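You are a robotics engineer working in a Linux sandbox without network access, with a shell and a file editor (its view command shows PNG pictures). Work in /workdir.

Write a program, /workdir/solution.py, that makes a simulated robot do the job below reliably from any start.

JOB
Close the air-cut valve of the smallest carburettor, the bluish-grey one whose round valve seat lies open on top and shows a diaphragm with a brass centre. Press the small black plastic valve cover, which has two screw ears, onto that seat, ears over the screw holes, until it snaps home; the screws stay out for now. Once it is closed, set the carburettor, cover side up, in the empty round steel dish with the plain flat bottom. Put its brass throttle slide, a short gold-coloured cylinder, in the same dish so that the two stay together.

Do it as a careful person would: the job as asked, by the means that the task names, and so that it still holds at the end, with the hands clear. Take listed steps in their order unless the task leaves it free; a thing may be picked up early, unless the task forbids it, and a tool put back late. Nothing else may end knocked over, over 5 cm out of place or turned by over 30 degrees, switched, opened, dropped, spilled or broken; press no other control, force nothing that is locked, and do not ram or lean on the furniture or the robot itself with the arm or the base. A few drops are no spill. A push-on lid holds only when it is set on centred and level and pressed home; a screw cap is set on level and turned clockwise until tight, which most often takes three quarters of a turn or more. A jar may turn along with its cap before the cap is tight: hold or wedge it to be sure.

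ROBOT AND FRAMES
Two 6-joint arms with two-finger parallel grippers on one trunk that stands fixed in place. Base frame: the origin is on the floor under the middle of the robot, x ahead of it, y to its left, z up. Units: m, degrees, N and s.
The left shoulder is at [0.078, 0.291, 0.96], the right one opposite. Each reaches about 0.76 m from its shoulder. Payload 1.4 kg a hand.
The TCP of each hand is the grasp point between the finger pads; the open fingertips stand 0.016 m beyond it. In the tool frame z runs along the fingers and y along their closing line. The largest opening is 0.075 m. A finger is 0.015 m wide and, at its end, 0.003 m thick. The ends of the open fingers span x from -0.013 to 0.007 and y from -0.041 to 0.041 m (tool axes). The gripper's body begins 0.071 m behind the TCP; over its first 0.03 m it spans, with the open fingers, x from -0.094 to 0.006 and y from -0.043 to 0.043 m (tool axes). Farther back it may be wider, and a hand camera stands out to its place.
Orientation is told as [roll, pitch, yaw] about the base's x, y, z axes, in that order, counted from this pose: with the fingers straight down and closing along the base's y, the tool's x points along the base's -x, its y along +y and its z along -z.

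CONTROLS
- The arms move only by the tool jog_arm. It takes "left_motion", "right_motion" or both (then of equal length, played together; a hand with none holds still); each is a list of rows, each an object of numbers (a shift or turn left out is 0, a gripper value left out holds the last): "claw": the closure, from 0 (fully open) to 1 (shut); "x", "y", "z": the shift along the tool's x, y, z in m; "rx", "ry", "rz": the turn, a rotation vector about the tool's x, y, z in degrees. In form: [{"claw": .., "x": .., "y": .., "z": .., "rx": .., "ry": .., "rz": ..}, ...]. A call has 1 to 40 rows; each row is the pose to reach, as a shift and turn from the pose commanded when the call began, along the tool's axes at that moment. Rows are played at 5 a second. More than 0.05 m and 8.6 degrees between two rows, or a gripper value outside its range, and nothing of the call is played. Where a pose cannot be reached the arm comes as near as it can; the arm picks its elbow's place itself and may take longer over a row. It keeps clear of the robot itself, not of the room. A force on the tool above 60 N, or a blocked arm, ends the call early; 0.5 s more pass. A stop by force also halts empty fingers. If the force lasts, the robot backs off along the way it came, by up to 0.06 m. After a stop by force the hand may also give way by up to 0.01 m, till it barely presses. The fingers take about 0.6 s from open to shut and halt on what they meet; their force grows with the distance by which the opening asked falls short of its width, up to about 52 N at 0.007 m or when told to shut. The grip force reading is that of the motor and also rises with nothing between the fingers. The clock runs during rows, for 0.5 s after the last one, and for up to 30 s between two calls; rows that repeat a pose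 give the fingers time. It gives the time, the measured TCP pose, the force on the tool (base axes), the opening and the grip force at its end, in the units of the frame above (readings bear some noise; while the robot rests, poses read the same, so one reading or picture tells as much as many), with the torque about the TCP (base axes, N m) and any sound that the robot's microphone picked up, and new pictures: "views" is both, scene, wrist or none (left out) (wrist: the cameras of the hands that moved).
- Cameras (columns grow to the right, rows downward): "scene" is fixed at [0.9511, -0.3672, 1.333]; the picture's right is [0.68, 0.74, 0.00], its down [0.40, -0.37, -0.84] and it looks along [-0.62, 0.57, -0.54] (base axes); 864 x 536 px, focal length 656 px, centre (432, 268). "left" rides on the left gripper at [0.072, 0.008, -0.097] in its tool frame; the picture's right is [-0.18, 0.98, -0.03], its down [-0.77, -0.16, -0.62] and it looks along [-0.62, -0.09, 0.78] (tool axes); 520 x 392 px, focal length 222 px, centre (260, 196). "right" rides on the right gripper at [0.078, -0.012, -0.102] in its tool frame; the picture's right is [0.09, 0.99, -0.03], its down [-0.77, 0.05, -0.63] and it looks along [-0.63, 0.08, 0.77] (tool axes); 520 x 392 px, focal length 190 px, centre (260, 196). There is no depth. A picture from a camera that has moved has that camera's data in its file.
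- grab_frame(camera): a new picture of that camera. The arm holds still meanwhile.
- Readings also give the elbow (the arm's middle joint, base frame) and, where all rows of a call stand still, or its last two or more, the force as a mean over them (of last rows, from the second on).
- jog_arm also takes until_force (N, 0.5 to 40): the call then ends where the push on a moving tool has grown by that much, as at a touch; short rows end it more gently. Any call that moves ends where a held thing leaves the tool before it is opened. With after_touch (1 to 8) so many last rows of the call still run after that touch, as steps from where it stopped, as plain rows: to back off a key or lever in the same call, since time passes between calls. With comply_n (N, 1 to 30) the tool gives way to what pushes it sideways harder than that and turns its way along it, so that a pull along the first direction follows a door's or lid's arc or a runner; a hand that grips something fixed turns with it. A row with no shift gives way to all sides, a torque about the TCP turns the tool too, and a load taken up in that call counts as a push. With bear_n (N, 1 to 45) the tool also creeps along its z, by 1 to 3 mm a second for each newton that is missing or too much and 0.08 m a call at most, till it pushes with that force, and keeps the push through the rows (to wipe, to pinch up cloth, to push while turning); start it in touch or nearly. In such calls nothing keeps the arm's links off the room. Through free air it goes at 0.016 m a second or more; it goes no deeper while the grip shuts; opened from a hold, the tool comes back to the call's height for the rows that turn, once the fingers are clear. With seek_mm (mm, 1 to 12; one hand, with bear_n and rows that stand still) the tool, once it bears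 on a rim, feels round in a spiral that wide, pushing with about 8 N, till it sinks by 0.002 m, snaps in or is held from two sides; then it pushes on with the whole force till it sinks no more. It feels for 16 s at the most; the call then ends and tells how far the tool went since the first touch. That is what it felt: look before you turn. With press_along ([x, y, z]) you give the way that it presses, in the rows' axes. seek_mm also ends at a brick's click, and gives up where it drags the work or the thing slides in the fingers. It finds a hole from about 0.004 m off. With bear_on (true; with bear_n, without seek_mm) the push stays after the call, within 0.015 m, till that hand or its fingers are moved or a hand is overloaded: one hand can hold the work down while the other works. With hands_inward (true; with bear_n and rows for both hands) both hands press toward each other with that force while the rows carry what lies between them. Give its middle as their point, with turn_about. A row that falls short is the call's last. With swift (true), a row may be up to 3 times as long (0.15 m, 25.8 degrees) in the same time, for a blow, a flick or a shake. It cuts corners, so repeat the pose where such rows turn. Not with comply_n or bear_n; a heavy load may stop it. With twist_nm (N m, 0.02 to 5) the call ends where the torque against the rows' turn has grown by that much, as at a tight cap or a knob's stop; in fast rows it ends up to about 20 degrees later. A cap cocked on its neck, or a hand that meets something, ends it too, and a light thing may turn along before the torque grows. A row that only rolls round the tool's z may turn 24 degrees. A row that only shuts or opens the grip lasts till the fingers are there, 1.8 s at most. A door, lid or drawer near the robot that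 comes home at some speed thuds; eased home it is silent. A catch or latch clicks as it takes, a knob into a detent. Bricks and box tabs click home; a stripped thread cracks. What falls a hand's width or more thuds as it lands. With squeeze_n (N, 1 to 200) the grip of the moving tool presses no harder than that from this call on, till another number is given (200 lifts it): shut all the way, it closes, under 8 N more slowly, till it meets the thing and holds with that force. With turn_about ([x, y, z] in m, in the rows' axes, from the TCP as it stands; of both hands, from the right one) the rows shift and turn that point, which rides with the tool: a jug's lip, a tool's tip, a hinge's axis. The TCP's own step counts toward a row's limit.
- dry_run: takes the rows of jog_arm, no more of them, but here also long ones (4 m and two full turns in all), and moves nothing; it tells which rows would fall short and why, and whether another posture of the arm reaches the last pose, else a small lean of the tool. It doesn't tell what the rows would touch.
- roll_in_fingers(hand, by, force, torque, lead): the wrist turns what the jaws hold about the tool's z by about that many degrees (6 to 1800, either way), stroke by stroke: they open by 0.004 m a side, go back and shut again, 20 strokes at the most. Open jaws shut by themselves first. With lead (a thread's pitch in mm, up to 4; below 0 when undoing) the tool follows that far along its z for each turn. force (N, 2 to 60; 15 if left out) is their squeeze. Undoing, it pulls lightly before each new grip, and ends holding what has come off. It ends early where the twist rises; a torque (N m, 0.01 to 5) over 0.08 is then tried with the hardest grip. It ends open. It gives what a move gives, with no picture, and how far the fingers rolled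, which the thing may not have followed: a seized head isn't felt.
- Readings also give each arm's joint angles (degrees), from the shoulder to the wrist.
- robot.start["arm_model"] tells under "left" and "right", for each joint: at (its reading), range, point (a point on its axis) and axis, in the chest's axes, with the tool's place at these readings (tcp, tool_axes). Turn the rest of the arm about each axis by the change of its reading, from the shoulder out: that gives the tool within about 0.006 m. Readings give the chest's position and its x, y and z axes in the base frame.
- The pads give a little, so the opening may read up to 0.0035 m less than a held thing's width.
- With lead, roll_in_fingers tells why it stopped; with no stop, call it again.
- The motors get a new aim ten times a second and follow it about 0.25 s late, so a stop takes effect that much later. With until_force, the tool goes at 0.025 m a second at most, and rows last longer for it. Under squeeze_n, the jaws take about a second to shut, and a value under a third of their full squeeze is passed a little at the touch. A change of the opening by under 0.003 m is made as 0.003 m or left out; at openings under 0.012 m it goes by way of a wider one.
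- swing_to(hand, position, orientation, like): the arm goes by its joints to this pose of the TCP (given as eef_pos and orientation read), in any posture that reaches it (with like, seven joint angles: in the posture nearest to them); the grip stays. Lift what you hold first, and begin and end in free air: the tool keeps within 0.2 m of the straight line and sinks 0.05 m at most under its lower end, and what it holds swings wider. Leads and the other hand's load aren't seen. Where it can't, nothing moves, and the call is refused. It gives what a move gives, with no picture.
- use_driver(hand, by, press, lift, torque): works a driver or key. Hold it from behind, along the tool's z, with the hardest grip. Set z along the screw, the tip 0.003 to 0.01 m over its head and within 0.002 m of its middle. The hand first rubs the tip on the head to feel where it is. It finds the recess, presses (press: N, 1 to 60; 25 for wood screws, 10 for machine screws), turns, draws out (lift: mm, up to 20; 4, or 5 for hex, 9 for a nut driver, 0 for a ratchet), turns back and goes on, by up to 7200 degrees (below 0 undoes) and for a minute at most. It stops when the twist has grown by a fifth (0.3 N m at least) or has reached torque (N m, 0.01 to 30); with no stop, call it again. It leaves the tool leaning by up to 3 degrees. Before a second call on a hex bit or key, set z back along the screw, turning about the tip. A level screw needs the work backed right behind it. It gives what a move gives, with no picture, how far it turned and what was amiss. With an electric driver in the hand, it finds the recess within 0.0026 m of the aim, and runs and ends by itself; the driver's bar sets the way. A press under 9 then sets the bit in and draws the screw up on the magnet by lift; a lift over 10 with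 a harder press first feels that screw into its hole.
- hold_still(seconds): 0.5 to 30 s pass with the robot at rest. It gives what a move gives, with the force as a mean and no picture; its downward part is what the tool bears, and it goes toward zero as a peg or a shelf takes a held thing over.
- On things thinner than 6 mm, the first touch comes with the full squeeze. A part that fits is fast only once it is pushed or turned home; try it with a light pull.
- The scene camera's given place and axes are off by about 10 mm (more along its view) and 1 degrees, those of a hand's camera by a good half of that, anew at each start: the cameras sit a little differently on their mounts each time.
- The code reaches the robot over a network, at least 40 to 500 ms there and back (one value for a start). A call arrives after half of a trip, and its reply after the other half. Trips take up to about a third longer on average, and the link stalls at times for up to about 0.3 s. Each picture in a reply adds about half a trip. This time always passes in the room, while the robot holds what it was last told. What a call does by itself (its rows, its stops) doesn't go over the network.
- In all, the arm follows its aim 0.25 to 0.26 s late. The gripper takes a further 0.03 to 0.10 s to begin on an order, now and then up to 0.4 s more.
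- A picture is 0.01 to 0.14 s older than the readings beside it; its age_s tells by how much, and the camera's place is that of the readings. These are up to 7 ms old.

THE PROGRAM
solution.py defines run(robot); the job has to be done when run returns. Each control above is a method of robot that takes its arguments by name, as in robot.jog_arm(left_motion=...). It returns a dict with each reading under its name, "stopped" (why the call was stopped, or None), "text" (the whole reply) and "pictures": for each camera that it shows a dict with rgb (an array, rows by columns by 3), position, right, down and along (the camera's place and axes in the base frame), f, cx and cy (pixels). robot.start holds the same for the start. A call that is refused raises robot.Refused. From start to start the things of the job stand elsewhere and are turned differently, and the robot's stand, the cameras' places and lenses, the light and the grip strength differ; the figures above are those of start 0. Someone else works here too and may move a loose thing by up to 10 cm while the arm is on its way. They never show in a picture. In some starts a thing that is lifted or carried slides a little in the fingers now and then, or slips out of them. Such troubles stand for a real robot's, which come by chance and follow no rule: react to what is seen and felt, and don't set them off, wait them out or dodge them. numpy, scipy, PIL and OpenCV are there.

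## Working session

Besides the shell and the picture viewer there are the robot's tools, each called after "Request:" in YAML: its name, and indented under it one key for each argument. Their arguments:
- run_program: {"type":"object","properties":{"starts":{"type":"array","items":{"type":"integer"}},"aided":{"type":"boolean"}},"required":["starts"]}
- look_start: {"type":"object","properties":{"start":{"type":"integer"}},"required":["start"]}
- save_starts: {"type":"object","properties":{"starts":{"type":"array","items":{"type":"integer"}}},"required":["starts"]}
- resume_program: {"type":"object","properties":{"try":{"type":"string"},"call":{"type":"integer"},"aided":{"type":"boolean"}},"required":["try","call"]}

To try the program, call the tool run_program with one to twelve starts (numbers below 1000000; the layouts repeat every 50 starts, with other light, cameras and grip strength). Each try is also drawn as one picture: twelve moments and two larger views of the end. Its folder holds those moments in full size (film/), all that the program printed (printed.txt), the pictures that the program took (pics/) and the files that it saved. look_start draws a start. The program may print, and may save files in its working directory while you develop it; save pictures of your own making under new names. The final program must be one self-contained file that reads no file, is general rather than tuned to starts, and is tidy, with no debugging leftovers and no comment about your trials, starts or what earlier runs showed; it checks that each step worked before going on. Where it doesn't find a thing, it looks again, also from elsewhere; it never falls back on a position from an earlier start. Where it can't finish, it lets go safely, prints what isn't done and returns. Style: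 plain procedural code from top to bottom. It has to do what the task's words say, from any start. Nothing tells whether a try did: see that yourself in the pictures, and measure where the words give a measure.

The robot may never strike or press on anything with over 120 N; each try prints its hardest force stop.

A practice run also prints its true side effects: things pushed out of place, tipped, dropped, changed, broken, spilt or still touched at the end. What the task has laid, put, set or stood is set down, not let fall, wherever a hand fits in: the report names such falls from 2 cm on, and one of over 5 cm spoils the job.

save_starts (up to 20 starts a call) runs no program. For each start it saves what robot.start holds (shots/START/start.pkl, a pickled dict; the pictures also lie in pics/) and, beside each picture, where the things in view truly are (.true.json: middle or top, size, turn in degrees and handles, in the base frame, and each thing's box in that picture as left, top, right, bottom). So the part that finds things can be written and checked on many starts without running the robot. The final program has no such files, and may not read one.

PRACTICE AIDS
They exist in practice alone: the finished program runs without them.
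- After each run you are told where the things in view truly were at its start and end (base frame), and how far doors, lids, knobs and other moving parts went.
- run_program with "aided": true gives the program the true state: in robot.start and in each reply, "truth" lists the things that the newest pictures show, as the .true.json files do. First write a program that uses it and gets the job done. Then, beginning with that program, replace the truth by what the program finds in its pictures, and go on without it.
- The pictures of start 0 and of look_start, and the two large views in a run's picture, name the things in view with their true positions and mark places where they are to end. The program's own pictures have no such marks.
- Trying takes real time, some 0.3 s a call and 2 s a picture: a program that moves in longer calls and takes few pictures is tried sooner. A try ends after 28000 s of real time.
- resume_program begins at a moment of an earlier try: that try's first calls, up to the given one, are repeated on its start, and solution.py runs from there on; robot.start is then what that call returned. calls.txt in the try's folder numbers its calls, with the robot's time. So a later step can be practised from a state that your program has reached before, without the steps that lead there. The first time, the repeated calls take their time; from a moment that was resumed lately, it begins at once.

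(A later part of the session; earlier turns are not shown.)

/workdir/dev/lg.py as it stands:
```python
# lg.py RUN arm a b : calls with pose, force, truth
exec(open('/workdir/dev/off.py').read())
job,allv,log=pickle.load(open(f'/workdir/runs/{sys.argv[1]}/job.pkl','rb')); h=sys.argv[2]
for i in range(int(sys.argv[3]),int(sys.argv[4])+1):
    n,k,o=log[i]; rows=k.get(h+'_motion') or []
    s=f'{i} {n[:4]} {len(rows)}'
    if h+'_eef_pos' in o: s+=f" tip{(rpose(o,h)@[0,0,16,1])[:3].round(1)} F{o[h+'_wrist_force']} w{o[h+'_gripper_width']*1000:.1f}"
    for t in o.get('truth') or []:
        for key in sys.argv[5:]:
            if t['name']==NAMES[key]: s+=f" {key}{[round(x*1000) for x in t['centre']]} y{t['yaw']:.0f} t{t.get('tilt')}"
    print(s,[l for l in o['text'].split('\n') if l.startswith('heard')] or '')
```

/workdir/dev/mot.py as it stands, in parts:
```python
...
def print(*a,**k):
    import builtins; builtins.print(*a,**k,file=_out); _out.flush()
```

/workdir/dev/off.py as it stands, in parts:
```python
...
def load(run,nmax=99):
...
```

```bash
cd /workdir; tail -qn1 runs/027*/out.txt; cat runs/027_start27/out.txt | cut -c1-150 | head -90; grep -A3 -B3 "PICK cover" runs/027_start37/out.txt
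```

```text
218 cpu 111 sim 653 MB 470
294 cpu 162 sim 880 MB 606
454 cpu 175 sim 1235 MB 628
491 cpu 271 sim 1354 MB 691
280 cpu 137 sim 815 MB 479
300 cpu 139 sim 902 MB 533
56 overview
92 inspect dish 0.66 (612 137 0) moved 1.7
96 inspect ettor 0.69 (532 -27 157) moved 0.8
102 inspect cover 0.88 (545 -181 -89) moved 2.1
106 inspect slide 0.75 (474 26 131) moved 0.7
106 PICK ettor right w49 h-90 l35
110  confirm ettor 0.51 (0.5 -1.0 2.1) 0.72 (1.1 0.7 1.7) D 0.46/2 0.67/1 jump (-0.1 0.9 0.4) n420
119  held (-0.0 0.4 0.6 0.1 0.0 -0.0) w49.6 bend62
124  set_down (452.0 -88.0 -165.6) z0 from z27 load3.6 w49.6
128  let_go w49.6 (0.9 -0.4 0.4 0.0 -0.0 0.3)
136 inspect ettor 0.68 (450 -87 -165) moved 1.8
136 PICK cover right w24 h116 l20
140  confirm cover 0.91 (-0.7 -0.6 0.2) 0.88 (-0.5 -0.1 0.9) D 0.45/1 0.68/1 jump (0.5 0.9 0.1) n76
152  held (-0.0 0.1 -0.9 0.2 -0.0 0.1) w23.4 bend55
158  in hand 0.66 (0.2 0.3 -0.0 -0.0 -0.0 -3.1) w23.4
161  confirm ettor 0.66 (-0.2 0.4 0.6) 0.34 (0.1 0.2 1.0) D 0.31/1 0.68/1 jump (-0.3 -0.4 0.5) n420
168   press 1.5 (0.6 -0.2 0.4 -0.1 0.0 0.1) bend63 False
169   press 4 (0.6 0.2 0.1 0.0 0.0 0.1) bend63 False
170   press 8 (0.8 -0.0 -0.3 -0.0 -0.1 0.2) bend63 False
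173  in hand 0.65 (0.1 -0.5 -0.0 -0.0 -0.0 1.0) w23.4
176  confirm ettor 0.66 (-1.0 -0.6 1.8) 0.33 (-0.7 -0.6 0.8) D 0.33/1 0.68/1 jump (-0.3 -0.4 0.3) n420
186   press 1.5 (-0.4 -1.2 0.1 -0.2 0.3 0.3) bend64 False
187   press 4 (-0.3 -1.1 -0.2 -0.2 0.2 0.2) bend64 False
188   press 8 (-0.1 -1.2 -0.4 -0.2 0.0 0.3) bend64 False
197   press 1.5 (1.7 0.1 0.3 0.1 0.0 0.1) bend64 False
198   press 4 (1.9 0.1 0.1 0.1 0.0 0.1) bend65 False
199   press 8 (2.0 0.2 -0.3 0.1 -0.0 0.1) bend64 False
207   press 1.5 (-0.5 1.9 0.2 0.0 0.1 0.1) bend64 False
208   press 4 (-0.4 2.1 -0.1 0.1 -0.1 0.1) bend64 False
209   press 8 (-0.2 2.2 -0.4 0.2 -0.1 -0.0) bend64 False
225   press 1.5 (-0.5 -1.6 0.1 -0.0 0.1 -0.3) bend63 False
226   press 4 (-0.4 -1.4 -0.0 0.1 -0.1 -0.2) bend63 False
227   press 8 (-0.1 -1.2 -0.5 0.2 -0.2 -0.2) bend63 False
230  in hand 0.65 (-0.0 0.0 0.0 0.0 0.0 0.4) w23.4
233  confirm ettor 0.66 (1.0 0.9 -0.4) 0.36 (3.1 2.8 -11.8) D 0.34/1 0.68/1 jump (-0.3 -0.4 0.3) n420
242   press 1.5 (-1.4 -0.9 0.2 -0.0 -0.1 0.1) bend62 False
243   press 4 (-1.3 -0.6 0.0 -0.0 -0.1 0.2) bend62 False
244   press 8 (-1.5 -0.4 -0.5 -0.1 -0.0 0.2) bend62 False
256   press 1.5 (0.5 0.9 0.3 -0.0 0.1 -0.0) bend63 False
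257   press 4 (0.6 1.0 0.2 -0.0 0.1 0.1) bend64 False
258   press 8 (1.1 1.2 -0.3 0.0 0.0 0.1) bend64 False
261   press 1.5 (0.2 -1.2 0.4 0.1 0.3 -0.3) bend63 False
262   press 4 (0.3 -1.1 0.1 0.2 0.3 -0.2) bend63 False
263   press 8 (0.4 -1.0 -0.2 0.2 0.2 -0.3) bend63 False
266  set_down (368.0 -20.0 -139.0) z0 from z62 load0.0 w23.4
269  let_go w23.4 (0.9 -2.6 1.0 -0.1 0.0 0.3)
272 !! TROUBLE fit_cover the valve cover didn't snap home
279 inspect dish 0.65 (612 137 0) moved 0.4
283 inspect ettor 0.73 (450 -87 -165) moved 0.7
287 inspect cover 0.91 (368 -18 -135) moved 1.5
291 inspect slide 0.80 (474 26 132) moved 0.5
291 PICK cover right w24 h116 l10
297  confirm cover 0.92 (-0.1 0.2 0.1) 0.87 (0.2 0.3 -0.4) D 0.48/0 0.69/1 jump (0.2 0.1 -0.1) n377
303  held (0.2 -0.4 0.1 0.2 0.2 -0.1) w23.4 bend73
308  in hand 0.67 (-0.1 -0.6 0.0 0.0 -0.0 -0.8) w23.4
311  confirm ettor 0.67 (-0.1 0.3 0.2) 0.35 (2.3 1.2 -10.8) D 0.33/2 0.68/1 jump (-0.2 -0.2 0.4) n420
322    >> jog_arm None ['heard: snap']
322   press 1.5 (0.3 -0.3 -0.2 0.0 0.0 -0.0) bend60 True
323   press 4 (0.4 -0.0 -0.4 0.1 0.1 -0.1) bend60 True
324  let_go w23.4 
333 inspect dish 0.43 (612 136 0) moved 1.4
333 overview
374 inspect dish 0.64 (612 136 0) moved 0.9
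378 inspect ettor* 0.71 (450 -87 -165) moved 0.3
378 PICK ettor left w66 h90 l43
382  confirm ettor 0.69 (-0.6 1.0 -2.6) 0.29 (7.1 9.0 -10.1) D 0.12/109 0.69/1 jump (-0.1 0.1 0.3) n16
390  held (-0.1 0.1 0.3 0.2 0.3 -0.1) w63.8 bend78
397  confirm dish 0.53 (-0.0 -0.4 0.0) 0.56 (-0.3 0.1 0.0) D 0.53/0 0.56/0 jump (-0.4 -0.7 -1.3) n165
397  set_down (621.6 125.8 -60.0) z14 from z66 load3.5 w63.8
401  let_go w63.8 (-1.0 -0.8 -0.3 -0.1 0.5 -0.3)
408 inspect dish 0.62 (612 137 0) moved 0.7
412 inspect ettor* 0.76 (621 125 -60) moved 0.3
412 PICK slide left w16 h180 l34
416  confirm slide 0.54 (-2.0 -1.7 16.9) 0.69 (0.9 0.9 9.0) D 0.39/0 0.66/0 jump (0.1 0.8 1.0) n420
424  held (0.5 -0.0 -0.1 -0.1 0.1 0.2) w15.8 bend87
431  confirm dish 0.52 (0.5 -0.8 0.0) 0.50 (0.7 -0.4 0.0) D 0.52/0 0.50/0 jump (-0.3 -1.0 -0.5) n244
431  set_down (601.5 180.1 -165.6) z16 from z68 load0.0 w15.8
434  let_go w15.8 (0.5 -2.2 -2.1 0.1 -0.2 0.1)
442 inspect dish 0.57 (611 137 0) moved 0.4
446 inspect ettor* 0.76 (621 125 -61) moved 0.2
451 inspect slide 0.95 (600 181 -166) moved 1.8
454 cpu 175 sim 1235 MB 628
116  set_down (484.0 -76.0 -15.8) z0 from z20 load3.7 w33.8
121  let_go w33.8 (-3.0 0.1 -1.9 0.0 0.3 0.1)
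128 inspect ettor 0.74 (481 -72 -17) moved 4.3
128 PICK cover right w25 h136 l46
134  confirm cover 0.86 (0.1 -0.5 -0.2) 0.87 (0.1 0.1 -0.1) D 0.29/9 0.65/3 jump (-0.2 -1.2 -0.5) n150
142  held (0.3 -0.3 -0.4 0.1 -0.0 -0.1) w23.9 bend49
150  set_down (488.0 -212.0 167.5) z0 from z15 load0.0 w23.9
153  let_go w23.9 (0.2 1.3 -1.5 0.2 -0.1 0.3)
160 inspect ettor 0.69 (481 -72 -17) moved 0.3
164 inspect cover 0.70 (493 -216 166) moved 6.9
164 PICK cover right w24 h-64 l0
168  confirm cover 0.92 (-0.9 -0.9 1.2) 0.85 (0.0 -0.4 0.5) D 0.00/155 0.65/3 jump (-0.8 -0.7 0.6) n158
178  held (-0.3 0.3 -0.4 -0.0 0.3 -0.0) w24.5 bend70
185  in hand 0.71 (-1.0 0.4 -0.0 -0.0 0.0 1.4) w24.5
```

```bash
cd /workdir && cut -c1-210 runs/027_start22/out.txt | tail -26; echo; cut -c1-130 runs/027_start28/out.txt | grep -v "press\|let_go"
```

```text
210 inspect dish 0.67 (330 240 0) moved 1.2
214 inspect ettor* 0.84 (333 227 -78) moved 0.4
214 PICK slide left w36 h-90 l0
218  confirm slide 0.34 (9.1 -1.0 -3.8) 0.49 (-2.7 7.7 -5.0) D 0.42/2 0.71/1 jump (0.6 1.1 0.3) n420
218 !! TROUBLE pick the throttle slide may have been moved
225 inspect dish 0.69 (328 240 0) moved 1.3
229 inspect ettor* 0.83 (333 227 -78) moved 0.4
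233 inspect slide 0.57 (192 79 92) moved 0.2
233 PICK slide left w36 h-90 l12
237  confirm slide 0.02 (4.2 9.1 -2.5) 0.44 (-3.2 9.1 -3.2) D 0.43/1 0.71/0 jump (-0.4 -0.4 0.2) n372
240    >> jog_arm None ["left hand out of reach, approached as far as the arm can: row 6 (row 6: the arm would meet the robot's body; short by 0.007 m and 0.0 degrees)"]
240 !! TROUBLE move a pose was out of reach
240  let_go w51.8 
250 inspect dish 0.69 (329 240 0) moved 0.8
255 inspect ettor* 0.84 (333 227 -78) moved 0.0
259 inspect slide 0.57 (192 79 91) moved 0.1
259 PICK slide left w36 h-90 l0
263  confirm slide 0.27 (9.1 -5.8 -20.0) 0.48 (-2.6 8.0 -1.8) D 0.43/1 0.71/0 jump (-0.6 0.8 0.1) n420
268  held (0.1 -0.5 -0.6 -0.1 -0.1 0.1) w36.3 bend117
273  confirm dish 0.55 (-0.3 0.8 0.0) 0.63 (-0.5 -0.7 0.0) D 0.55/0 0.63/0 jump (0.1 -1.0 -0.3) n420
273  set_down (322.3 276.9 -169.0) z16 from z74 load0.0 w36.3
276  let_go w36.3 (1.3 -2.2 -1.6 -0.4 -0.3 0.3)
283 inspect dish 0.66 (329 240 0) moved 0.4
287 inspect ettor* 0.75 (333 228 -79) moved 1.1
291 inspect slide 1.09 (321 278 -169) moved 2.1
294 cpu 162 sim 880 MB 606

56 overview
95 inspect dish 0.66 (396 256 0) moved 0.9
100 inspect ettor 0.77 (548 95 91) moved 0.1
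104 inspect cover 0.92 (430 -120 -106) moved 0.2
108 inspect slide 0.67 (401 39 9) moved 1.8
108 PICK ettor left w49 h-90 l35
112  confirm ettor D 0.16/2 0.56/0 jump (-0.8 -0.4 -0.5) n406
112 !! TROUBLE pick the dish has been moved
119 inspect dish 0.63 (355 189 0) moved 0.7
123 inspect ettor 0.76 (548 95 91) moved 0.1
127 inspect cover 0.92 (430 -120 -106) moved 0.3
132 inspect slide 0.67 (401 40 11) moved 0.7
132 PICK ettor left w49 h-90 l25
136  confirm ettor 0.69 (-0.4 -0.2 0.9) 0.77 (0.0 0.3 -0.2) D 0.07/2 0.58/0 jump (-0.2 -0.7 -0.3) n415
146  held (0.0 0.8 -1.0 0.0 -0.0 0.0) w49.2 bend64
152  set_down (332.0 -44.0 -46.1) z0 from z23 load3.6 w49.2
164 inspect ettor 0.70 (331 -39 -44) moved 4.5
164 PICK cover right w24 h116 l0
170  confirm cover 0.89 (-0.1 -0.2 0.5) 0.86 (0.3 0.1 1.0) D 0.04/102 0.64/0 jump (0.7 0.6 0.3) n412
179  held (-0.0 0.1 -0.1 -0.2 -0.2 0.1) w24.4 bend60
184  in hand 0.66 (-0.4 -0.5 0.0 -0.0 0.0 -0.5) w24.4
187  confirm ettor 0.63 (1.2 -1.2 -1.8) 0.62 (-0.3 -0.0 0.9) D 0.26/6 0.64/0 jump (0.4 -0.7 -0.4) n328
196    >> jog_arm None ['heard: snap']
198    >> jog_arm None ['heard: pop']
204 inspect ettor* 0.77 (332 -40 -45) moved 0.3
204 PICK cover right w24 h116 l10
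208  confirm cover 0.72 (-0.1 -0.0 0.2) 0.69 (2.5 1.8 -13.6) D 0.56/2 0.64/0 jump (0.4 0.6 0.1) n327
217  held (0.0 -0.3 -0.6 -0.5 0.1 -0.0) w24.4 bend92
221  in hand 0.67 (-1.0 0.1 0.0 -0.0 -0.0 4.2) w24.4
224  confirm ettor 0.41 (-9.0 -2.2 -16.3) 0.45 (-2.2 1.4 7.3) D 0.37/0 0.64/0 jump (0.1 -0.0 -0.5) n414
235  in hand 0.67 (0.1 0.0 0.0 0.0 0.0 -0.1) w24.4
238  confirm ettor 0.39 (-7.9 -0.8 -16.5) 0.45 (-2.7 1.0 8.6) D 0.36/1 0.64/0 jump (0.1 -0.1 -0.1) n418
273  in hand 0.67 (-0.0 -0.0 -0.0 0.0 -0.0 0.0) w24.4
276  confirm ettor 0.40 (-9.0 -2.0 -16.6) 0.45 (-7.3 0.2 14.2) D 0.37/1 0.64/0 jump (-0.1 -0.4 0.0) n420
279  set_down (344.0 -144.0 -135.3) z0 from z63 load0.0 w24.4
292 inspect dish 0.66 (357 189 0) moved 1.5
296 inspect ettor 0.76 (331 -41 -44) moved 1.3
300 inspect cover 0.91 (341 -146 -136) moved 3.0
304 inspect slide 0.67 (401 40 10) moved 0.6
304 PICK cover right w24 h104 l0
310  confirm cover 0.89 (0.0 -0.1 0.2) 0.84 (0.1 -0.1 0.6) D 0.05/115 0.64/0 jump (-0.2 -0.1 0.5) n269
315  held (0.1 -0.2 0.4 0.2 -0.1 0.3) w24.8 bend98
320  in hand 0.68 (-0.8 0.5 0.0 0.0 -0.0 1.1) w24.8
323  confirm ettor 0.69 (0.5 -0.4 0.0) 0.61 (-0.8 0.6 2.3) D 0.28/6 0.64/0 jump (0.3 -0.4 -0.4) n388
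332    >> jog_arm None ['heard: snap']
335    >> jog_arm None ['heard: pop']
341 inspect ettor* 0.75 (331 -41 -44) moved 0.1
341 PICK cover left w24 h-64 l10
347  confirm cover 0.78 (0.2 1.1 -0.1) 0.73 (1.2 1.2 -6.0) D 0.03/125 0.63/0 jump (0.2 0.3 -0.7) n16
354  held (0.0 -0.0 0.5 -0.0 0.0 0.1) w24.4 bend51
358  in hand 0.71 (0.7 -3.3 0.0 -0.0 -0.0 4.6) w24.4
361  confirm ettor 0.44 (-0.7 0.1 1.3) 0.49 (-4.1 0.6 11.4) D 0.06/139 0.63/0 jump (0.1 0.4 -0.0) n15
367    >> jog_arm None ['heard: snap']
370    >> jog_arm None ['heard: pop']
376 inspect ettor* 0.74 (331 -41 -44) moved 0.2
376 PICK cover right w24 h104 l10
382  confirm cover 0.69 (-1.2 -0.2 0.8) 0.72 (1.7 2.1 -7.4) D 0.39/7 0.64/0 jump (0.4 -0.8 0.4) n343
389  held (0.0 -0.1 0.5 0.2 0.1 0.0) w24.8 bend93
394  in hand 0.70 (-1.2 1.8 0.0 0.0 0.0 -1.6) w24.8
397  confirm ettor 0.42 (-2.7 5.7 -20.0) 0.47 (-3.8 0.8 10.6) D 0.32/3 0.64/0 jump (0.2 -0.5 0.2) n420
403    >> jog_arm None ['heard: snap']
411 inspect dish 0.64 (356 189 0) moved 0.8
415 inspect ettor* 0.77 (332 -41 -44) moved 0.3
415 PICK ettor left w34 h0 l37
421  confirm ettor 0.64 (-0.1 0.9 -0.2) 0.72 (-1.2 0.4 2.9) D 0.13/0 0.63/0 jump (1.0 -0.0 0.1) n397
430  held (-1.2 0.1 -0.9 0.1 0.1 0.0) w33.7 bend114
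438  confirm dish 0.50 (-1.3 -0.1 0.0) 0.52 (0.5 0.0 0.0) D 0.50/1 0.52/0 jump (-0.4 0.1 0.4) n218
438  set_down (355.9 175.8 -100.0) z14 from z63 load3.8 w33.7
450 inspect dish 0.61 (356 189 0) moved 0.3
454 inspect ettor* 0.86 (353 175 -99) moved 1.9
454 PICK slide left w36 h-90 l12
458  confirm slide 0.61 (1.6 -2.8 0.5) 0.53 (-0.6 -4.4 -16.0) D 0.32/0 0.59/0 jump (0.7 -0.1 0.4) n416
463  held (0.0 0.6 -0.4 0.3 -0.1 -0.2) w36.3 bend69
470  confirm dish 0.55 (-0.1 1.2 0.0) 0.57 (-0.1 0.2 0.0) D 0.55/1 0.57/0 jump (-0.9 -0.0 -0.1) n402
470  set_down (372.0 223.5 155.4) z16 from z75 load0.0 w36.3
480 inspect dish 0.62 (356 189 0) moved 0.2
484 inspect ettor* 0.79 (353 175 -99) moved 0.3
488 inspect slide 1.09 (369 216 155) moved 7.2
491 cpu 271 sim 1354 MB 691
```

```bash
cd /workdir && grep -E "^(19[4-9]|33[0-5]|36[5-9]|370|40[0-6]|23[0-2]|24[0-9]) " runs/027_start28/out.txt | cut -c1-120; python dev/lg.py 027_start28 right 193 204 cover carb; python dev/lg.py 027_start28 right 330 337 cover carb;  python dev/lg.py 027_start28 right 401 407 cover carb
```

```text
195   press 1.5 (0.0 0.0 0.0 0.0 -0.1 -0.1) bend82 False
196    >> jog_arm None ['heard: snap']
196   press 4 (0.1 -0.2 -1.0 -0.2 -0.1 -0.2) bend82 True
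197  let_go w24.4 
198    >> jog_arm None ['heard: pop']
230   press 1.5 (-0.2 -0.3 -0.7 -0.1 0.0 0.4) bend93 False
231   press 4 (-0.1 -0.5 -1.0 -0.2 0.0 0.4) bend93 False
232   press 8 (-0.3 -0.6 -1.5 -0.3 0.1 0.5) bend92 False
245   press 1.5 (-0.1 -0.9 -0.6 -0.3 -0.0 0.2) bend93 False
246   press 4 (-0.0 -1.2 -0.8 -0.4 -0.0 0.1) bend93 False
247   press 8 (-0.4 -1.4 -1.2 -0.4 0.0 0.0) bend93 False
332    >> jog_arm None ['heard: snap']
332   press 1.5 (0.4 0.5 -1.1 -0.1 -0.1 0.1) bend82 True
333   press 4 (0.1 0.6 -1.4 -0.1 0.0 0.2) bend82 True
334  let_go w24.8 
335    >> jog_arm None ['heard: pop']
367    >> jog_arm None ['heard: snap']
367   press 1.5 (0.7 -0.8 -1.3 -0.3 0.0 -0.1) bend52 True
368   press 4 (0.7 -0.7 -2.1 -0.3 -0.1 -0.0) bend52 True
369  let_go w24.1 
370    >> jog_arm None ['heard: pop']
402   press 1.5 (0.5 0.3 -1.4 -0.1 -0.1 0.2) bend94 False
403    >> jog_arm None ['heard: snap']
403   press 4 (0.1 0.2 -1.7 -0.2 0.0 0.1) bend94 True
404  let_go w24.8 
193 jog_ 4 tip[320.6 -77.1 842.1] F[-1.4, -1.1, -1.4] w24.4 carb[332, -40, 813] y-46 t0 cover[321, -74, 845] y-45 t0 
194 jog_ 4 tip[321.5 -76.3 842.1] F[0.0, -1.8, -1.1] w24.4 carb[332, -40, 813] y-46 t0 cover[322, -73, 845] y-45 t0 
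195 jog_ 7 tip[321.2 -75.7 837.4] F[0.4, -0.1, 3.9] w24.4 carb[333, -40, 813] y-45 t0 cover[322, -73, 841] y-45 t0 
196 jog_ 4 tip[321.4 -76.2 836.4] F[-2.1, -3.2, 5.1] w24.4 carb[333, -40, 813] y-45 t0 cover[322, -74, 840] y-45 t0 ['heard: snap']
197 jog_ 4 tip[321.3 -76.8 836.9] F[-2.6, -2.2, 2.3] w24.4 carb[333, -40, 813] y-45 t0 cover[322, -74, 840] y-45 t0 
198 jog_ 1 tip[321.8 -76.9 837.3] F[0.1, 0.4, -0.3] w34.4 carb[333, -40, 813] y-45 t0 cover[322, -74, 841] y-43 t1 ['heard: pop']
199 jog_ 10 tip[319.6 -78.6 854.1] F[-0.3, -0.1, -2.4] w34.4 carb[333, -40, 813] y-45 t0 cover[322, -74, 841] y-43 t1 
200 jog_ 11 tip[321.7 -78.8 915.8] F[0.1, 0.1, -2.2] w34.4 carb[333, -40, 813] y-45 t0 cover[322, -74, 841] y-43 t1 
201 jog_ 28 tip[354.3 -92.1 877.8] F[2.4, 1.6, -0.4] w34.4 carb[333, -40, 813] y-45 t0 cover[322, -74, 841] y-43 t1 
202 grab 0 carb[333, -40, 813] y-45 t0 cover[322, -74, 841] y-43 t1 
203 jog_ 12 tip[347.3 -48.1 884.8] F[2.6, 0.5, -0.5] w34.4 carb[333, -40, 813] y-45 t0 cover[322, -74, 841] y-43 t1 
204 grab 0 carb[333, -40, 813] y-45 t0 cover[322, -74, 841] y-43 t1 
330 jog_ 4 tip[319.8 -80.  842.5] F[-0.6, -0.6, -0.7] w24.8 carb[332, -41, 813] y-45 t0 cover[321, -76, 845] y-47 t0 
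331 jog_ 4 tip[320.7 -79.1 842.3] F[-0.9, -2.1, 0.5] w24.8 carb[332, -41, 813] y-45 t0 cover[322, -75, 845] y-47 t0 
332 jog_ 8 tip[321.2 -78.1 836.5] F[1.4, 0.4, 4.7] w24.8 carb[332, -41, 813] y-44 t0 cover[322, -75, 840] y-47 t0 ['heard: snap']
333 jog_ 4 tip[321.5 -78.5 836.2] F[2.8, 2.7, 7.3] w24.8 carb[332, -41, 813] y-44 t0 cover[322, -75, 840] y-47 t0 
334 jog_ 4 tip[321.2 -78.5 836.6] F[-3.7, -2.0, 2.2] w24.8 carb[332, -41, 813] y-44 t0 cover[322, -75, 840] y-46 t0 
335 jog_ 1 tip[321.6 -78.9 836.8] F[0.2, -0.6, -0.2] w34.8 carb[332, -41, 813] y-44 t0 cover[323, -75, 841] y-50 t1 ['heard: pop']
336 jog_ 10 tip[320.2 -80.3 852.8] F[-0.1, 1.1, -1.8] w34.8 carb[332, -41, 813] y-44 t0 cover[323, -75, 841] y-50 t1 
337 jog_ 11 tip[321.9 -81.1 915.4] F[-0.8, 0.8, -1.1] w34.8 carb[332, -41, 813] y-44 t0 cover[323, -75, 841] y-50 t1 
401 jog_ 4 tip[323.2 -78.4 842.6] F[0.6, 2.8, -1.1] w24.8 carb[332, -41, 813] y-44 t0 cover[322, -76, 846] y-45 t2 
402 jog_ 8 tip[323.1 -78.4 836.3] F[1.9, 1.6, 3.9] w24.8 carb[332, -41, 813] y-44 t0 cover[322, -76, 840] y-45 t2 
403 jog_ 4 tip[322.7 -78.  836. ] F[-0.1, -0.3, 6.8] w24.8 carb[333, -42, 813] y-44 t0 cover[322, -76, 840] y-45 t2 ['heard: snap']
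404 jog_ 4 tip[322.8 -78.5 836.3] F[-3.3, -2.8, 1.9] w24.8 carb[333, -42, 813] y-44 t0 cover[322, -76, 840] y-45 t2 
405 jog_ 1 tip[321.9 -79.9 832.1] F[0.1, 0.2, -0.5] w34.8 carb[333, -42, 813] y-44 t0 cover[322, -75, 840] y-45 t0 
406 jog_ 8 tip[320.8 -83.2 848.7] F[0.1, 0.7, -2.1] w34.8 carb[333, -42, 813] y-44 t0 cover[322, -75, 840] y-45 t0 
407 jog_ 11 tip[317.6 -89.2 910.3] F[0.3, 1.3, -2.0] w34.8 carb[333, -42, 813] y-44 t0 cover[322, -75, 840] y-45 t0 
```

```bash
cd /workdir && python dev/lg.py 027_start27 right 150 178 cover carb; python dev/lg.py 027_start27 right 307 325 cover carb
```

```text
150 jog_ 4 tip[ 547.6 -184.3  772.7] F[1.2, 1.1, 0.7] w40.7 carb[451, -85, 795] y-165 t0 cover[550, -180, 776] y-90 t0 
151 jog_ 4 tip[ 548.4 -184.3  770.7] F[-1.2, -1.1, -0.2] w40.7 carb[451, -85, 795] y-165 t0 cover[550, -180, 776] y-90 t0 
152 jog_ 1 tip[ 548.4 -184.4  770.7] F[0.0, 0.3, 1.0] w23.4 carb[451, -85, 795] y-165 t0 cover[550, -180, 776] y-90 t0 
153 jog_ 8 tip[ 545.  -184.3  790.8] F[0.2, -0.2, -3.4] w23.4 carb[451, -85, 795] y-165 t0 cover[546, -182, 795] y-90 t1 
154 jog_ 5 tip[ 545.2 -183.1  792.2] F[0.6, 0.1, -2.1] w23.4 carb[451, -85, 795] y-165 t0 cover[547, -182, 797] y-90 t1 
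155 jog_ 4 tip[ 547.6 -182.8  792.4] F[1.9, 1.2, -1.6] w23.4 carb[451, -85, 795] y-165 t0 cover[549, -181, 797] y-90 t0 
156 jog_ 38 tip[428.  -71.  833.9] F[-3.1, -3.4, -0.3] w23.4 carb[451, -85, 795] y-165 t0 cover[428, -64, 837] y-166 t1 
157 jog_ 14 tip[ 384.  -133.1  835.2] F[4.2, 3.6, -0.1] w23.4 carb[451, -85, 795] y-165 t0 cover[384, -126, 839] y-166 t0 
158 grab 0 carb[451, -85, 795] y-165 t0 cover[384, -126, 839] y-166 t0 
159 jog_ 16 tip[426.3 -69.5 870.9] F[-4.9, -3.4, -1.7] w23.4 carb[451, -85, 795] y-165 t0 cover[427, -62, 874] y-163 t1 
160 grab 0 carb[451, -85, 795] y-165 t0 cover[427, -62, 874] y-163 t1 
161 grab 0 carb[451, -85, 795] y-165 t0 cover[427, -62, 874] y-163 t1 
162 jog_ 9 tip[426.3 -65.5 830.4] F[0.1, -0.1, 0.7] w23.4 carb[451, -85, 795] y-165 t0 cover[427, -58, 834] y-161 t0 
163 jog_ 6 tip[426.4 -65.5 822.6] F[-0.2, -0.7, 0.9] w23.4 carb[451, -85, 795] y-165 t0 cover[427, -58, 826] y-161 t0 
164 jog_ 4 tip[429.1 -68.2 822.8] F[-1.8, -0.1, -1.9] w23.4 carb[451, -85, 795] y-165 t0 cover[428, -60, 826] y-161 t0 
165 jog_ 4 tip[429.1 -68.  824. ] F[-1.0, -0.2, -0.2] w23.4 carb[451, -85, 795] y-165 t0 cover[428, -60, 827] y-162 t0 
166 jog_ 4 tip[429.4 -66.4 823.6] F[2.8, 1.1, -0.1] w23.4 carb[451, -85, 795] y-165 t0 cover[429, -59, 826] y-162 t0 
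167 jog_ 4 tip[428.4 -66.7 823.6] F[1.8, 0.5, 1.3] w23.4 carb[451, -85, 795] y-165 t0 cover[429, -60, 826] y-161 t0 
168 jog_ 8 tip[428.4 -67.4 818.7] F[-3.2, -2.6, 3.1] w23.4 carb[451, -85, 795] y-165 t0 cover[428, -60, 822] y-161 t0 
169 jog_ 4 tip[428.  -67.1 818.4] F[-2.0, -2.0, 6.5] w23.4 carb[451, -85, 795] y-165 t0 cover[428, -60, 822] y-161 t0 
170 jog_ 4 tip[427.9 -67.2 818. ] F[-1.3, 0.3, 9.8] w23.4 carb[451, -85, 795] y-165 t0 cover[428, -60, 822] y-161 t0 
171 jog_ 11 tip[426.2 -68.8 834.3] F[0.4, -0.5, -2.3] w23.4 carb[450, -86, 795] y-163 t0 cover[426, -61, 837] y-161 t1 
172 jog_ 13 tip[ 383.1 -131.5  835.1] F[3.1, 3.7, -1.3] w23.4 carb[450, -86, 795] y-163 t0 cover[383, -124, 839] y-161 t0 
173 grab 0 carb[450, -86, 795] y-163 t0 cover[383, -124, 839] y-161 t0 
174 jog_ 15 tip[426.6 -67.5 872.1] F[-3.5, -3.6, -1.7] w23.4 carb[450, -86, 795] y-163 t0 cover[427, -60, 875] y-162 t1 
175 grab 0 carb[450, -86, 795] y-163 t0 cover[427, -60, 875] y-162 t1 
176 grab 0 carb[450, -86, 795] y-163 t0 cover[427, -60, 875] y-162 t1 
177 jog_ 9 tip[426.2 -68.  829.6] F[-0.5, -0.2, 0.6] w23.4 carb[450, -86, 795] y-163 t0 cover[426, -61, 833] y-160 t0 
178 jog_ 6 tip[426.1 -67.8 823.3] F[1.0, 0.4, 1.2] w23.4 carb[450, -86, 795] y-163 t0 cover[426, -60, 827] y-160 t0 
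307 jog_ 14 tip[ 370.7 -120.   838.2] F[2.4, 2.0, -1.3] w23.4 carb[452, -85, 795] y-165 t0 cover[372, -114, 841] y-166 t1 
308 grab 0 carb[452, -85, 795] y-165 t0 cover[372, -114, 841] y-166 t1 
309 jog_ 15 tip[426.2 -65.5 874.8] F[-5.4, -2.6, -1.4] w23.4 carb[452, -85, 795] y-165 t0 cover[428, -60, 877] y-165 t1 
310 grab 0 carb[452, -85, 795] y-165 t0 cover[428, -60, 877] y-165 t1 
311 grab 0 carb[452, -85, 795] y-165 t0 cover[428, -60, 877] y-165 t1 
312 jog_ 9 tip[426.6 -63.  832. ] F[-3.1, -2.1, 0.9] w23.4 carb[452, -85, 795] y-165 t0 cover[428, -58, 834] y-164 t0 
313 jog_ 6 tip[426.9 -63.5 825. ] F[0.6, 0.6, 1.5] w23.4 carb[452, -85, 795] y-165 t0 cover[428, -58, 827] y-164 t0 
314 jog_ 4 tip[427.5 -67.7 825.4] F[-1.2, 0.6, 0.0] w23.4 carb[452, -85, 795] y-165 t0 cover[428, -61, 828] y-164 t1 
315 jog_ 4 tip[426.2 -65.4 825.5] F[-3.0, -3.5, -0.4] w23.4 carb[452, -85, 795] y-165 t0 cover[428, -61, 828] y-165 t0 
316 jog_ 4 tip[426.7 -65.  825.4] F[-1.3, -0.8, -0.1] w23.4 carb[452, -85, 795] y-165 t0 cover[428, -61, 828] y-164 t0 
317 jog_ 4 tip[426.8 -65.2 825.3] F[-1.2, -0.8, -0.4] w23.4 carb[452, -85, 795] y-165 t0 cover[428, -61, 828] y-164 t0 
318 jog_ 4 tip[428.  -64.9 825.4] F[0.8, 0.1, 0.5] w23.4 carb[452, -85, 795] y-165 t0 cover[429, -60, 828] y-164 t0 
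319 jog_ 4 tip[427.8 -64.7 825.2] F[-0.1, 0.5, 1.3] w23.4 carb[452, -85, 795] y-165 t0 cover[429, -60, 827] y-164 t0 
320 jog_ 4 tip[427.4 -64.9 825.1] F[0.1, -2.1, 0.6] w23.4 carb[452, -85, 795] y-165 t0 cover[429, -60, 827] y-164 t0 
321 jog_ 4 tip[427.4 -64.6 825.2] F[2.5, -0.9, -0.2] w23.4 carb[452, -85, 795] y-165 t0 cover[429, -60, 827] y-164 t0 
322 jog_ 7 tip[426.3 -64.1 819.6] F[0.7, -0.7, 4.0] w23.4 carb[451, -85, 795] y-165 t0 cover[428, -59, 822] y-164 t0 ['heard: snap']
323 jog_ 4 tip[426.4 -64.5 819.3] F[3.9, 1.1, 8.2] w23.4 carb[451, -85, 795] y-165 t0 cover[428, -59, 822] y-164 t0 
324 jog_ 4 tip[426.6 -64.1 819.8] F[-1.9, -1.7, 0.8] w23.4 carb[451, -85, 795] y-165 t0 cover[428, -59, 822] y-164 t0 
325 jog_ 1 tip[426.6 -64.3 819.9] F[-1.5, -1.5, -0.4] w33.3 carb[451, -85, 795] y-165 t0 cover[428, -59, 822] y-164 t0 
```

```bash
cd /workdir && sed -n '195,199p' runs/027_start28/calls.txt | cut -c1-200; cat > solution.py <<'E'
def run(robot):
    def show(tag,o):
        h='right' if o['right_eef_pos'][2]<o['left_eef_pos'][2] else 'left'
        c=[(t['centre'],t['yaw'],t.get('tilt')) for t in o.get('truth') or [] if t['name'] in('black valve cover','small carburettor')]
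        print(tag,o[h+'_eef_pos'],o[h+'_orientation'],o[h+'_wrist_force'],o[h+'_wrist_torque'],o[h+'_gripper_width'],o[h+'_grasp_force'],c,[l for l in o['text'].split('\n') if 'heard' in l])
        return h
    h=show('start',robot.start)
    show('hold',robot.hold_still(seconds=3))
    for w in (18,21,24,27,30,34):
        show(w,robot.jog_arm(**{h+'_motion':[{'claw':1-w/75}]}))
E
```

```text
195 595.3 s jog_arm
196 596.7 s jog_arm
197 598.1 s jog_arm
198 599.5 s jog_arm
199 602.1 s jog_arm
```

Request:
resume_program:
  try: "027_start28"
  call: 197
  aided: true

```text
start 28: the program ran to its end; ended at 609 s after 7 calls; force stops 0; side effects: the hand isn't clear of work carb; picture: runs/028_start28/film.png
truly, at the start (base frame, m): small carburettor middle [0.549, 0.097, 0.813], turned 91.0 degrees; steel parts dish middle [0.397, 0.257, 0.81], turned 72.0 degrees; brass throttle slide middle [0.403, 0.041, 0.798], turned 9.0 degrees; black valve cover middle [0.434, -0.121, 0.793], turned -107.0 degrees; valve diaphragm middle [0.581, 0.114, 0.834]; wire brush middle [0.569, 0.447, 0.809], turned -79.0 degrees
truly, at the end (base frame, m): small carburettor middle [0.333, -0.04, 0.813], turned -45.0 degrees; steel parts dish middle [0.356, 0.19, 0.81], turned 77.0 degrees; brass throttle slide middle [0.403, 0.041, 0.798], turned 9.0 degrees; black valve cover middle [0.321, -0.073, 0.841], turned -34.0 degrees; valve diaphragm middle [0.323, -0.075, 0.835]; wire brush middle [0.569, 0.447, 0.809], turned -79.0 degrees; paper offcut middle [0.727, -0.005, 0.812], its own corners [[0.696, 0.047, 0.805], [0.716, -0.052, 0.789], [0.741, -0.043, 0.809], [0.758, 0.032, 0.845]], 99% lying open
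start [0.3209, -0.0759, 0.853] [-1.0, 1.6, 71.6] [-1.8, -3.1, 1.4] [0.09, 0.08, -0.02] 0.0244 52.8 [([0.333, -0.04, 0.813], -45.0, 0), ([0.322, -0.074, 0.84], -45.0, 0)] []
hold [0.321, -0.0758, 0.853] [-1.0, 1.6, 71.4] [-2.6, -3.1, 1.6] [0.1, 0.02, 0.02] 0.0244 52.9 [([0.333, -0.04, 0.813], -45.0, 0), ([0.322, -0.074, 0.84], -45.0, 0)] []
18 [0.3214, -0.0765, 0.8531] [-1.0, 1.5, 71.2] [-0.9, -0.8, 0.6] [0.08, 0.03, -0.02] 0.0244 52.9 [([0.333, -0.04, 0.813], -45.0, 0), ([0.322, -0.074, 0.84], -45.0, 0)] []
21 [0.3215, -0.0766, 0.8531] [-1.0, 1.5, 71.2] [-0.4, -0.2, 0.5] [0.04, 0.02, 0.01] 0.0244 26.7 [([0.333, -0.04, 0.813], -45.0, 0), ([0.322, -0.074, 0.84], -45.0, 0)] []
24 [0.3216, -0.0767, 0.8531] [-1.0, 1.5, 71.2] [0.9, 0.9, 0.7] [0.07, 0.03, -0.07] 0.0248 5.9 [([0.333, -0.04, 0.813], -45.0, 0), ([0.322, -0.074, 0.84], -45.0, 0)] []
27 [0.3214, -0.0765, 0.8531] [-1.0, 1.5, 71.2] [0.4, -0.4, 0.9] [0.01, 0.0, -0.01] 0.0266 0.1 [([0.333, -0.04, 0.813], -45.0, 0), ([0.321, -0.073, 0.841], -34.0, 1)] ['heard: pop']
30 [0.3215, -0.0766, 0.8531] [-1.0, 1.5, 71.2] [0.0, 0.4, -0.5] [-0.01, -0.04, 0.01] 0.0296 0.0 [([0.333, -0.04, 0.813], -45.0, 0), ([0.321, -0.073, 0.841], -34.0, 1)] []
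34 [0.3215, -0.0765, 0.8531] [-1.0, 1.5, 71.2] [0.5, -0.2, 0.2] [-0.01, 0.01, 0.0] 0.0337 0.1 [([0.333, -0.04, 0.813], -45.0, 0), ([0.321, -0.073, 0.841], -34.0, 1)] []
```

```bash
cd /workdir && cat > tmp/hd.py <<'E'
def run(robot):
    def show(tag,o):
        h='right' if o['right_eef_pos'][2]<o['left_eef_pos'][2] else 'left'
        c=[(t['centre'],t.get('yaw'),t.get('tilt')) for t in o.get('truth') or [] if t['name'] in('black valve cover','small carburettor','valve diaphragm')]
        print(tag,o[h+'_eef_pos'],o[h+'_orientation'][2],o[h+'_wrist_force'],o[h+'_gripper_width'],c,[l for l in o['text'].split('\n') if 'heard' in l])
        return h
    h=show('start',robot.start)
    def jog(tag,*rows,**k): show(tag,robot.jog_arm(**{h+'_motion':list(rows)},**k))
    def W(w): return {'claw':1-w/75}
E
cat tmp/hd.py > solution.py; cat >> solution.py <<'E'
    for i in range(3): jog('down',{'z':.002},{'z':.004},{'z':.006})
    jog('up',*[{'z':-.002*i} for i in range(1,9)])
    for w in (21,24,27,34): jog(w,W(w))
    jog('up',*[{'z':-.004*i} for i in range(1,9)])
E
python - <<'E'
import pickle
job,allv,log=pickle.load(open('/workdir/runs/027_start28/job.pkl','rb'))
last=None
for i,(n,k,o) in enumerate(log):
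    T={t['name']:t for t in o.get('truth') or []}
    if 'valve diaphragm' in T and 'small carburettor' in T:
        d,c=T['valve diaphragm'],T['small carburettor']
        import numpy as np
        a=np.radians(c['yaw']); v=(np.array(d['centre'])-c['centre'])*1000
        s=(round(v[0]*np.cos(a)+v[1]*np.sin(a),1),round(-v[0]*np.sin(a)+v[1]*np.cos(a),1),round(v[2]),d.get('tilt'),c.get('tilt'),d.get('size'))
        if s!=last: print(i,*s)
        last=s
E
```

```text
0 16.4 -32.3 21 None 0 None
147 15.4 -32.3 21 None 1 None
148 16.4 -32.3 21 None 1 None
149 16.7 -32.9 18 None 5 None
150 16.1 -33.7 18 None 4 None
154 16.1 -33.7 19 None 4 None
155 16.1 -33.7 19 None 5 None
156 16.1 -32.3 20 None 2 None
158 18.9 -30.8 22 None 0 None
195 18.4 -31.1 22 None 0 None
196 18.4 -31.1 21 None 0 None
198 17.7 -30.4 22 None 0 None
230 17.0 -29.7 22 None 0 None
232 17.0 -29.7 22 None 1 None
233 17.0 -29.7 22 None 0 None
245 18.4 -29.7 22 None 0 None
252 17.7 -30.4 22 None 0 None
255 17.1 -30.7 22 None 0 None
258 17.7 -31.8 22 None 0 None
259 17.7 -31.8 22 None 1 None
261 17.7 -31.8 22 None 0 None
270 17.7 -31.8 22 None 1 None
271 17.7 -31.8 22 None 0 None
332 17.8 -31.4 21 None 0 None
335 18.6 -30.7 22 None 0 None
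354 19.3 -30.0 22 None 0 None
367 19.3 -30.0 21 None 0 None
370 18.6 -30.7 22 None 0 None
402 18.6 -30.7 21 None 0 None
403 17.1 -30.7 21 None 0 None
430 17.9 -30.0 21 None 0 None
431 19.3 -30.0 21 None 1 None
434 18.6 -30.7 21 None 1 None
435 18.6 -30.7 22 None 1 None
436 20.5 -29.9 21 None 5 None
439 20.7 -30.9 20 None 5 None
440 20.5 -29.9 20 None 5 None
441 20.7 -30.9 20 None 5 None
442 19.0 -30.4 21 None 3 None
444 19.0 -30.4 21 None 0 None
```

Request:
resume_program:
  try: "027_start28"
  call: 197
  aided: true

```text
start 28: the program ran to its end; ended at 611 s after 9 calls; force stops 0; side effects: the hand isn't clear of valve cover; picture: runs/029_start28/film.png
truly, at the start (base frame, m): small carburettor middle [0.549, 0.097, 0.813], turned 91.0 degrees; steel parts dish middle [0.397, 0.257, 0.81], turned 72.0 degrees; brass throttle slide middle [0.403, 0.041, 0.798], turned 9.0 degrees; black valve cover middle [0.434, -0.121, 0.793], turned -107.0 degrees; valve diaphragm middle [0.581, 0.114, 0.834]; wire brush middle [0.569, 0.447, 0.809], turned -79.0 degrees
truly, at the end (base frame, m): small carburettor middle [0.333, -0.04, 0.813], turned -45.0 degrees; steel parts dish middle [0.356, 0.19, 0.81], turned 77.0 degrees; brass throttle slide middle [0.403, 0.041, 0.798], turned 9.0 degrees; black valve cover middle [0.321, -0.073, 0.841], turned -35.0 degrees; valve diaphragm middle [0.323, -0.075, 0.835]; wire brush middle [0.569, 0.447, 0.809], turned -79.0 degrees; paper offcut middle [0.727, -0.005, 0.812], its own corners [[0.696, 0.047, 0.805], [0.716, -0.052, 0.789], [0.741, -0.043, 0.809], [0.758, 0.032, 0.845]], 99% lying open
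start [0.3209, -0.0759, 0.853] 71.6 [-1.8, -3.1, 1.4] 0.0244 [([0.333, -0.04, 0.813], -45.0, 0), ([0.322, -0.074, 0.84], -45.0, 0)] []
down [0.3217, -0.0762, 0.8524] 71.4 [-2.2, -1.9, 5.7] 0.0244 [([0.333, -0.04, 0.813], -45.0, 0), ([0.322, -0.074, 0.84], -45.0, 0)] []
down [0.3215, -0.076, 0.8523] 71.4 [-1.3, -1.6, 7.4] 0.0244 [([0.333, -0.04, 0.813], -45.0, 0), ([0.322, -0.074, 0.84], -45.0, 0)] []
down [0.3215, -0.076, 0.8521] 71.3 [1.6, 0.9, 12.0] 0.0244 [([0.333, -0.041, 0.813], -45.0, 0), ([0.322, -0.074, 0.84], -45.0, 0)] []
up [0.3213, -0.076, 0.8527] 71.3 [-2.3, -3.6, 0.5] 0.0244 [([0.333, -0.041, 0.813], -45.0, 0), ([0.322, -0.074, 0.84], -45.0, 0)] []
21 [0.3213, -0.076, 0.8527] 71.3 [-2.9, -1.8, 2.6] 0.0244 [([0.333, -0.04, 0.813], -45.0, 0), ([0.322, -0.074, 0.84], -45.0, 0)] []
24 [0.3217, -0.0765, 0.8531] 71.1 [1.3, 0.3, 0.2] 0.0248 [([0.333, -0.04, 0.813], -45.0, 0), ([0.322, -0.074, 0.84], -45.0, 0)] []
27 [0.3216, -0.0764, 0.8531] 71.1 [-0.4, 0.2, -0.5] 0.0266 [([0.333, -0.04, 0.813], -45.0, 0), ([0.321, -0.073, 0.841], -35.0, 1)] ['heard: pop']
34 [0.3215, -0.0763, 0.8531] 71.1 [0.4, 0.2, 0.9] 0.0337 [([0.333, -0.04, 0.813], -45.0, 0), ([0.321, -0.073, 0.841], -35.0, 1)] []
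up [0.3189, -0.0785, 0.8715] 71.5 [-0.7, -1.0, -2.8] 0.0337 [([0.333, -0.04, 0.813], -45.0, 0), ([0.321, -0.073, 0.841], -35.0, 1)] []
```

```bash
cd /workdir && python dev/lg.py 027_start28 left 145 159 carb; grep -E "^15[0-9] " runs/027_start28/out.txt; cat > dev/dia.py <<'E'
import pickle,sys,glob,numpy as np,re
for r in sorted(sum((glob.glob('/workdir/runs/'+a+'*/job.pkl') for a in sys.argv[1:]),[])):
    job,allv,log=pickle.load(open(r,'rb')); S=[]; snap=len(log)
    for i,(n,k,o) in enumerate(log):
        if 'heard: snap' in o['text']: snap=min(snap,i)
        T={t['name']:t for t in o.get('truth') or []}
        if 'valve diaphragm' in T and 'small carburettor' in T and i<snap:
            d,c=T['valve diaphragm'],T['small carburettor']
            a=np.radians(c['yaw']); v=(np.array(d['centre'])-c['centre'])*1000
            S.append((v[0]*np.cos(a)+v[1]*np.sin(a),-v[0]*np.sin(a)+v[1]*np.cos(a),v[2],c.get('tilt')))
    S=np.array(S); picks=[l.split(None,3)[3].strip() for l in open(r.replace('job.pkl','out.txt')) if 'PICK ettor' in l and int(l.split()[0])<snap]
    if len(S): print(r.split('/')[3],S[0,:3].round(1),(S[-1]-S[0])[:3].round(1),'tilt',S[:,3].max(),picks)
E
python dev/dia.py 022 023 024 026 027
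```

```text
145 jog_ 4 tip[518.6  99.4 802.8] F[-1.1, -0.1, -1.4] w74.7 carb[549, 97, 813] y91 t0 
146 jog_ 1 tip[519.   99.  803.2] F[-4.5, 0.2, -0.8] w49.2 carb[549, 97, 813] y91 t0 
147 jog_ 8 tip[514.7 101.5 820.5] F[-0.3, -0.6, -5.7] w49.2 carb[545, 100, 828] y91 t1 
148 jog_ 5 tip[516.3  99.  825. ] F[-5.3, 2.8, -5.3] w49.2 carb[547, 99, 833] y91 t1 
149 jog_ 40 tip[413.9  49.4 843.7] F[-3.6, 2.9, -3.8] w49.2 carb[419, 14, 851] y6 t5 
150 jog_ 26 tip[354.5  -8.8 828.9] F[-3.2, 3.2, -3.2] w49.2 carb[333, -39, 834] y-46 t4 
151 grab 0 carb[333, -39, 834] y-46 t4 
152 grab 0 carb[333, -39, 834] y-46 t4 
153 jog_ 4 tip[355.4 -13.2 830.2] F[2.2, -1.2, -2.9] w49.2 carb[333, -43, 835] y-46 t4 
154 jog_ 6 tip[355.7 -12.9 819.9] F[0.4, 0.4, -0.6] w49.2 carb[333, -43, 825] y-46 t4 
155 jog_ 4 tip[356.2 -11.  817.1] F[0.1, -0.2, -2.0] w49.2 carb[333, -42, 822] y-46 t5 
156 jog_ 10 tip[356.3 -10.6 806.9] F[0.0, 1.1, 2.9] w49.2 carb[334, -41, 814] y-46 t2 
157 jog_ 5 tip[356.3 -10.6 807.4] F[0.3, -1.6, -0.9] w49.2 carb[334, -41, 814] y-46 t2 
158 jog_ 1 tip[355.7 -10.7 807.7] F[4.0, -1.8, -0.1] w65.1 carb[332, -40, 813] y-46 t0 
159 jog_ 10 tip[356.6  -5.9 821. ] F[-0.7, 0.0, -1.8] w65.1 carb[332, -40, 813] y-46 t0 
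152  set_down (332.0 -44.0 -46.1) z0 from z23 load3.6 w49.2
157  let_go w49.2 (-0.7 0.5 2.9 -0.4 -0.2 0.1)
022_start0 [ 15. -32.  21.] [1.6 1.2 0. ] tilt 1.0 ['left w33 h175 l45', 'right w49 h-90 l45']
022_start17 [ 15.3 -31.6  21. ] [1.  0.1 0. ] tilt 2.0 ['right w33 h-165 l58', 'right w49 h-90 l58']
022_start18 [ 15.8 -31.2  21. ] [-0.2 -1.4  1. ] tilt 8.0 ['right w49 h-90 l58', 'left w43 h-104 l58', 'left w49 h-90 l52']
022_start25 [ 15.7 -31.5  21. ] [1.2 0.1 0. ] tilt 2.0 ['right w49 h-90 l58']
022_start29 [ 15.6 -32.1  21. ] [0.9 1.1 0. ] tilt 0.0 ['left w49 h-90 l58']
022_start3 [ 15.7 -32.2  21. ] [0.6 0.7 0. ] tilt 1.0 ['right w66 h90 l43']
022_start36 [ 16.2 -32.2  22. ] [-0.  -0.1  0. ] tilt 5.0 ['right w33 h-165 l52', 'right w33 h-165 l52', 'right w49 h-90 l52', 'right w49 h-90 l58']
022_start7 [ 15.6 -32.2  21. ] [1.3 1.1 0. ] tilt 1.0 ['left w66 h90 l52']
023_start12 [ 15.3 -31.6  21. ] [1.5 0.2 0. ] tilt 1.0 ['left w49 h90 l20']
023_start13 [ 15.9 -31.7  21. ] [ 0.9 -0.2  0. ] tilt 1.0 ['left w49 h-90 l35']
023_start18 [ 15.8 -31.2  21. ] [ 0.9 -0.8  0. ] tilt 9.0 ['right w49 h-90 l58']
023_start29 [ 15.6 -32.1  21. ] [ 0.8 -0.1  0. ] tilt 2.0 ['left w49 h-90 l58']
023_start3 [ 15.7 -32.2  21. ] [-0.3  0.6  0. ] tilt 1.0 ['left w34 h0 l52']
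023_start30 [ 16.  -31.7  21. ] [-0.3 -0.1  0. ] tilt 2.0 ['left w34 h0 l52']
023_start5 [ 16.1 -31.5  21. ] [ 0.8 -0.2  0. ] tilt 2.0 ['right w34 h0 l37']
023_start8 [ 16.3 -31.7  21. ] [0. 0. 0.] tilt 0.0 []
024_start12 [ 15.3 -31.6  21. ] [1.8 1.  0. ] tilt 1.0 ['left w34 h0 l37']
024_start14 [ 15.7 -32.5  21. ] [0.4 1.4 0. ] tilt 1.0 ['right w49 h-90 l35']
026_start26 [ 15.7 -31.8  21. ] [0.6 0.8 0. ] tilt 1.0 ['right w34 h0 l37']
026_start29 [ 15.6 -32.1  21. ] [0.3 0.4 0. ] tilt 2.0 ['left w49 h-90 l58', 'right w34 h0 l52']
026_start39 [ 16.  -32.4  21. ] [0.5 1.4 0. ] tilt 1.0 ['right w66 h90 l43']
026_start6 [ 15.8 -31.8  21. ] [-0.1  0.2  0. ] tilt 1.0 ['left w34 h0 l37']
027_start2 [ 15.7 -32.5  21. ] [0. 0. 0.] tilt 0.0 []
027_start22 [ 16.  -32.3  21. ] [0. 1. 0.] tilt 1.0 ['left w34 h0 l37']
027_start27 [ 17.2 -31.9  21. ] [-0.7  0.6  0. ] tilt 1.0 ['right w49 h-90 l35']
027_start28 [ 16.4 -32.3  21. ] [1.9 1.2 1. ] tilt 5.0 ['left w49 h-90 l35', 'left w49 h-90 l25']
027_start37 [ 16.2 -31.9  21. ] [0.3 0.4 0. ] tilt 2.0 ['left w34 h0 l52']
027_start9 [ 16.3 -31.9  21. ] [-0.1  0.5  0. ] tilt 2.0 ['left w34 h0 l52', 'left w34 h0 l45']
```

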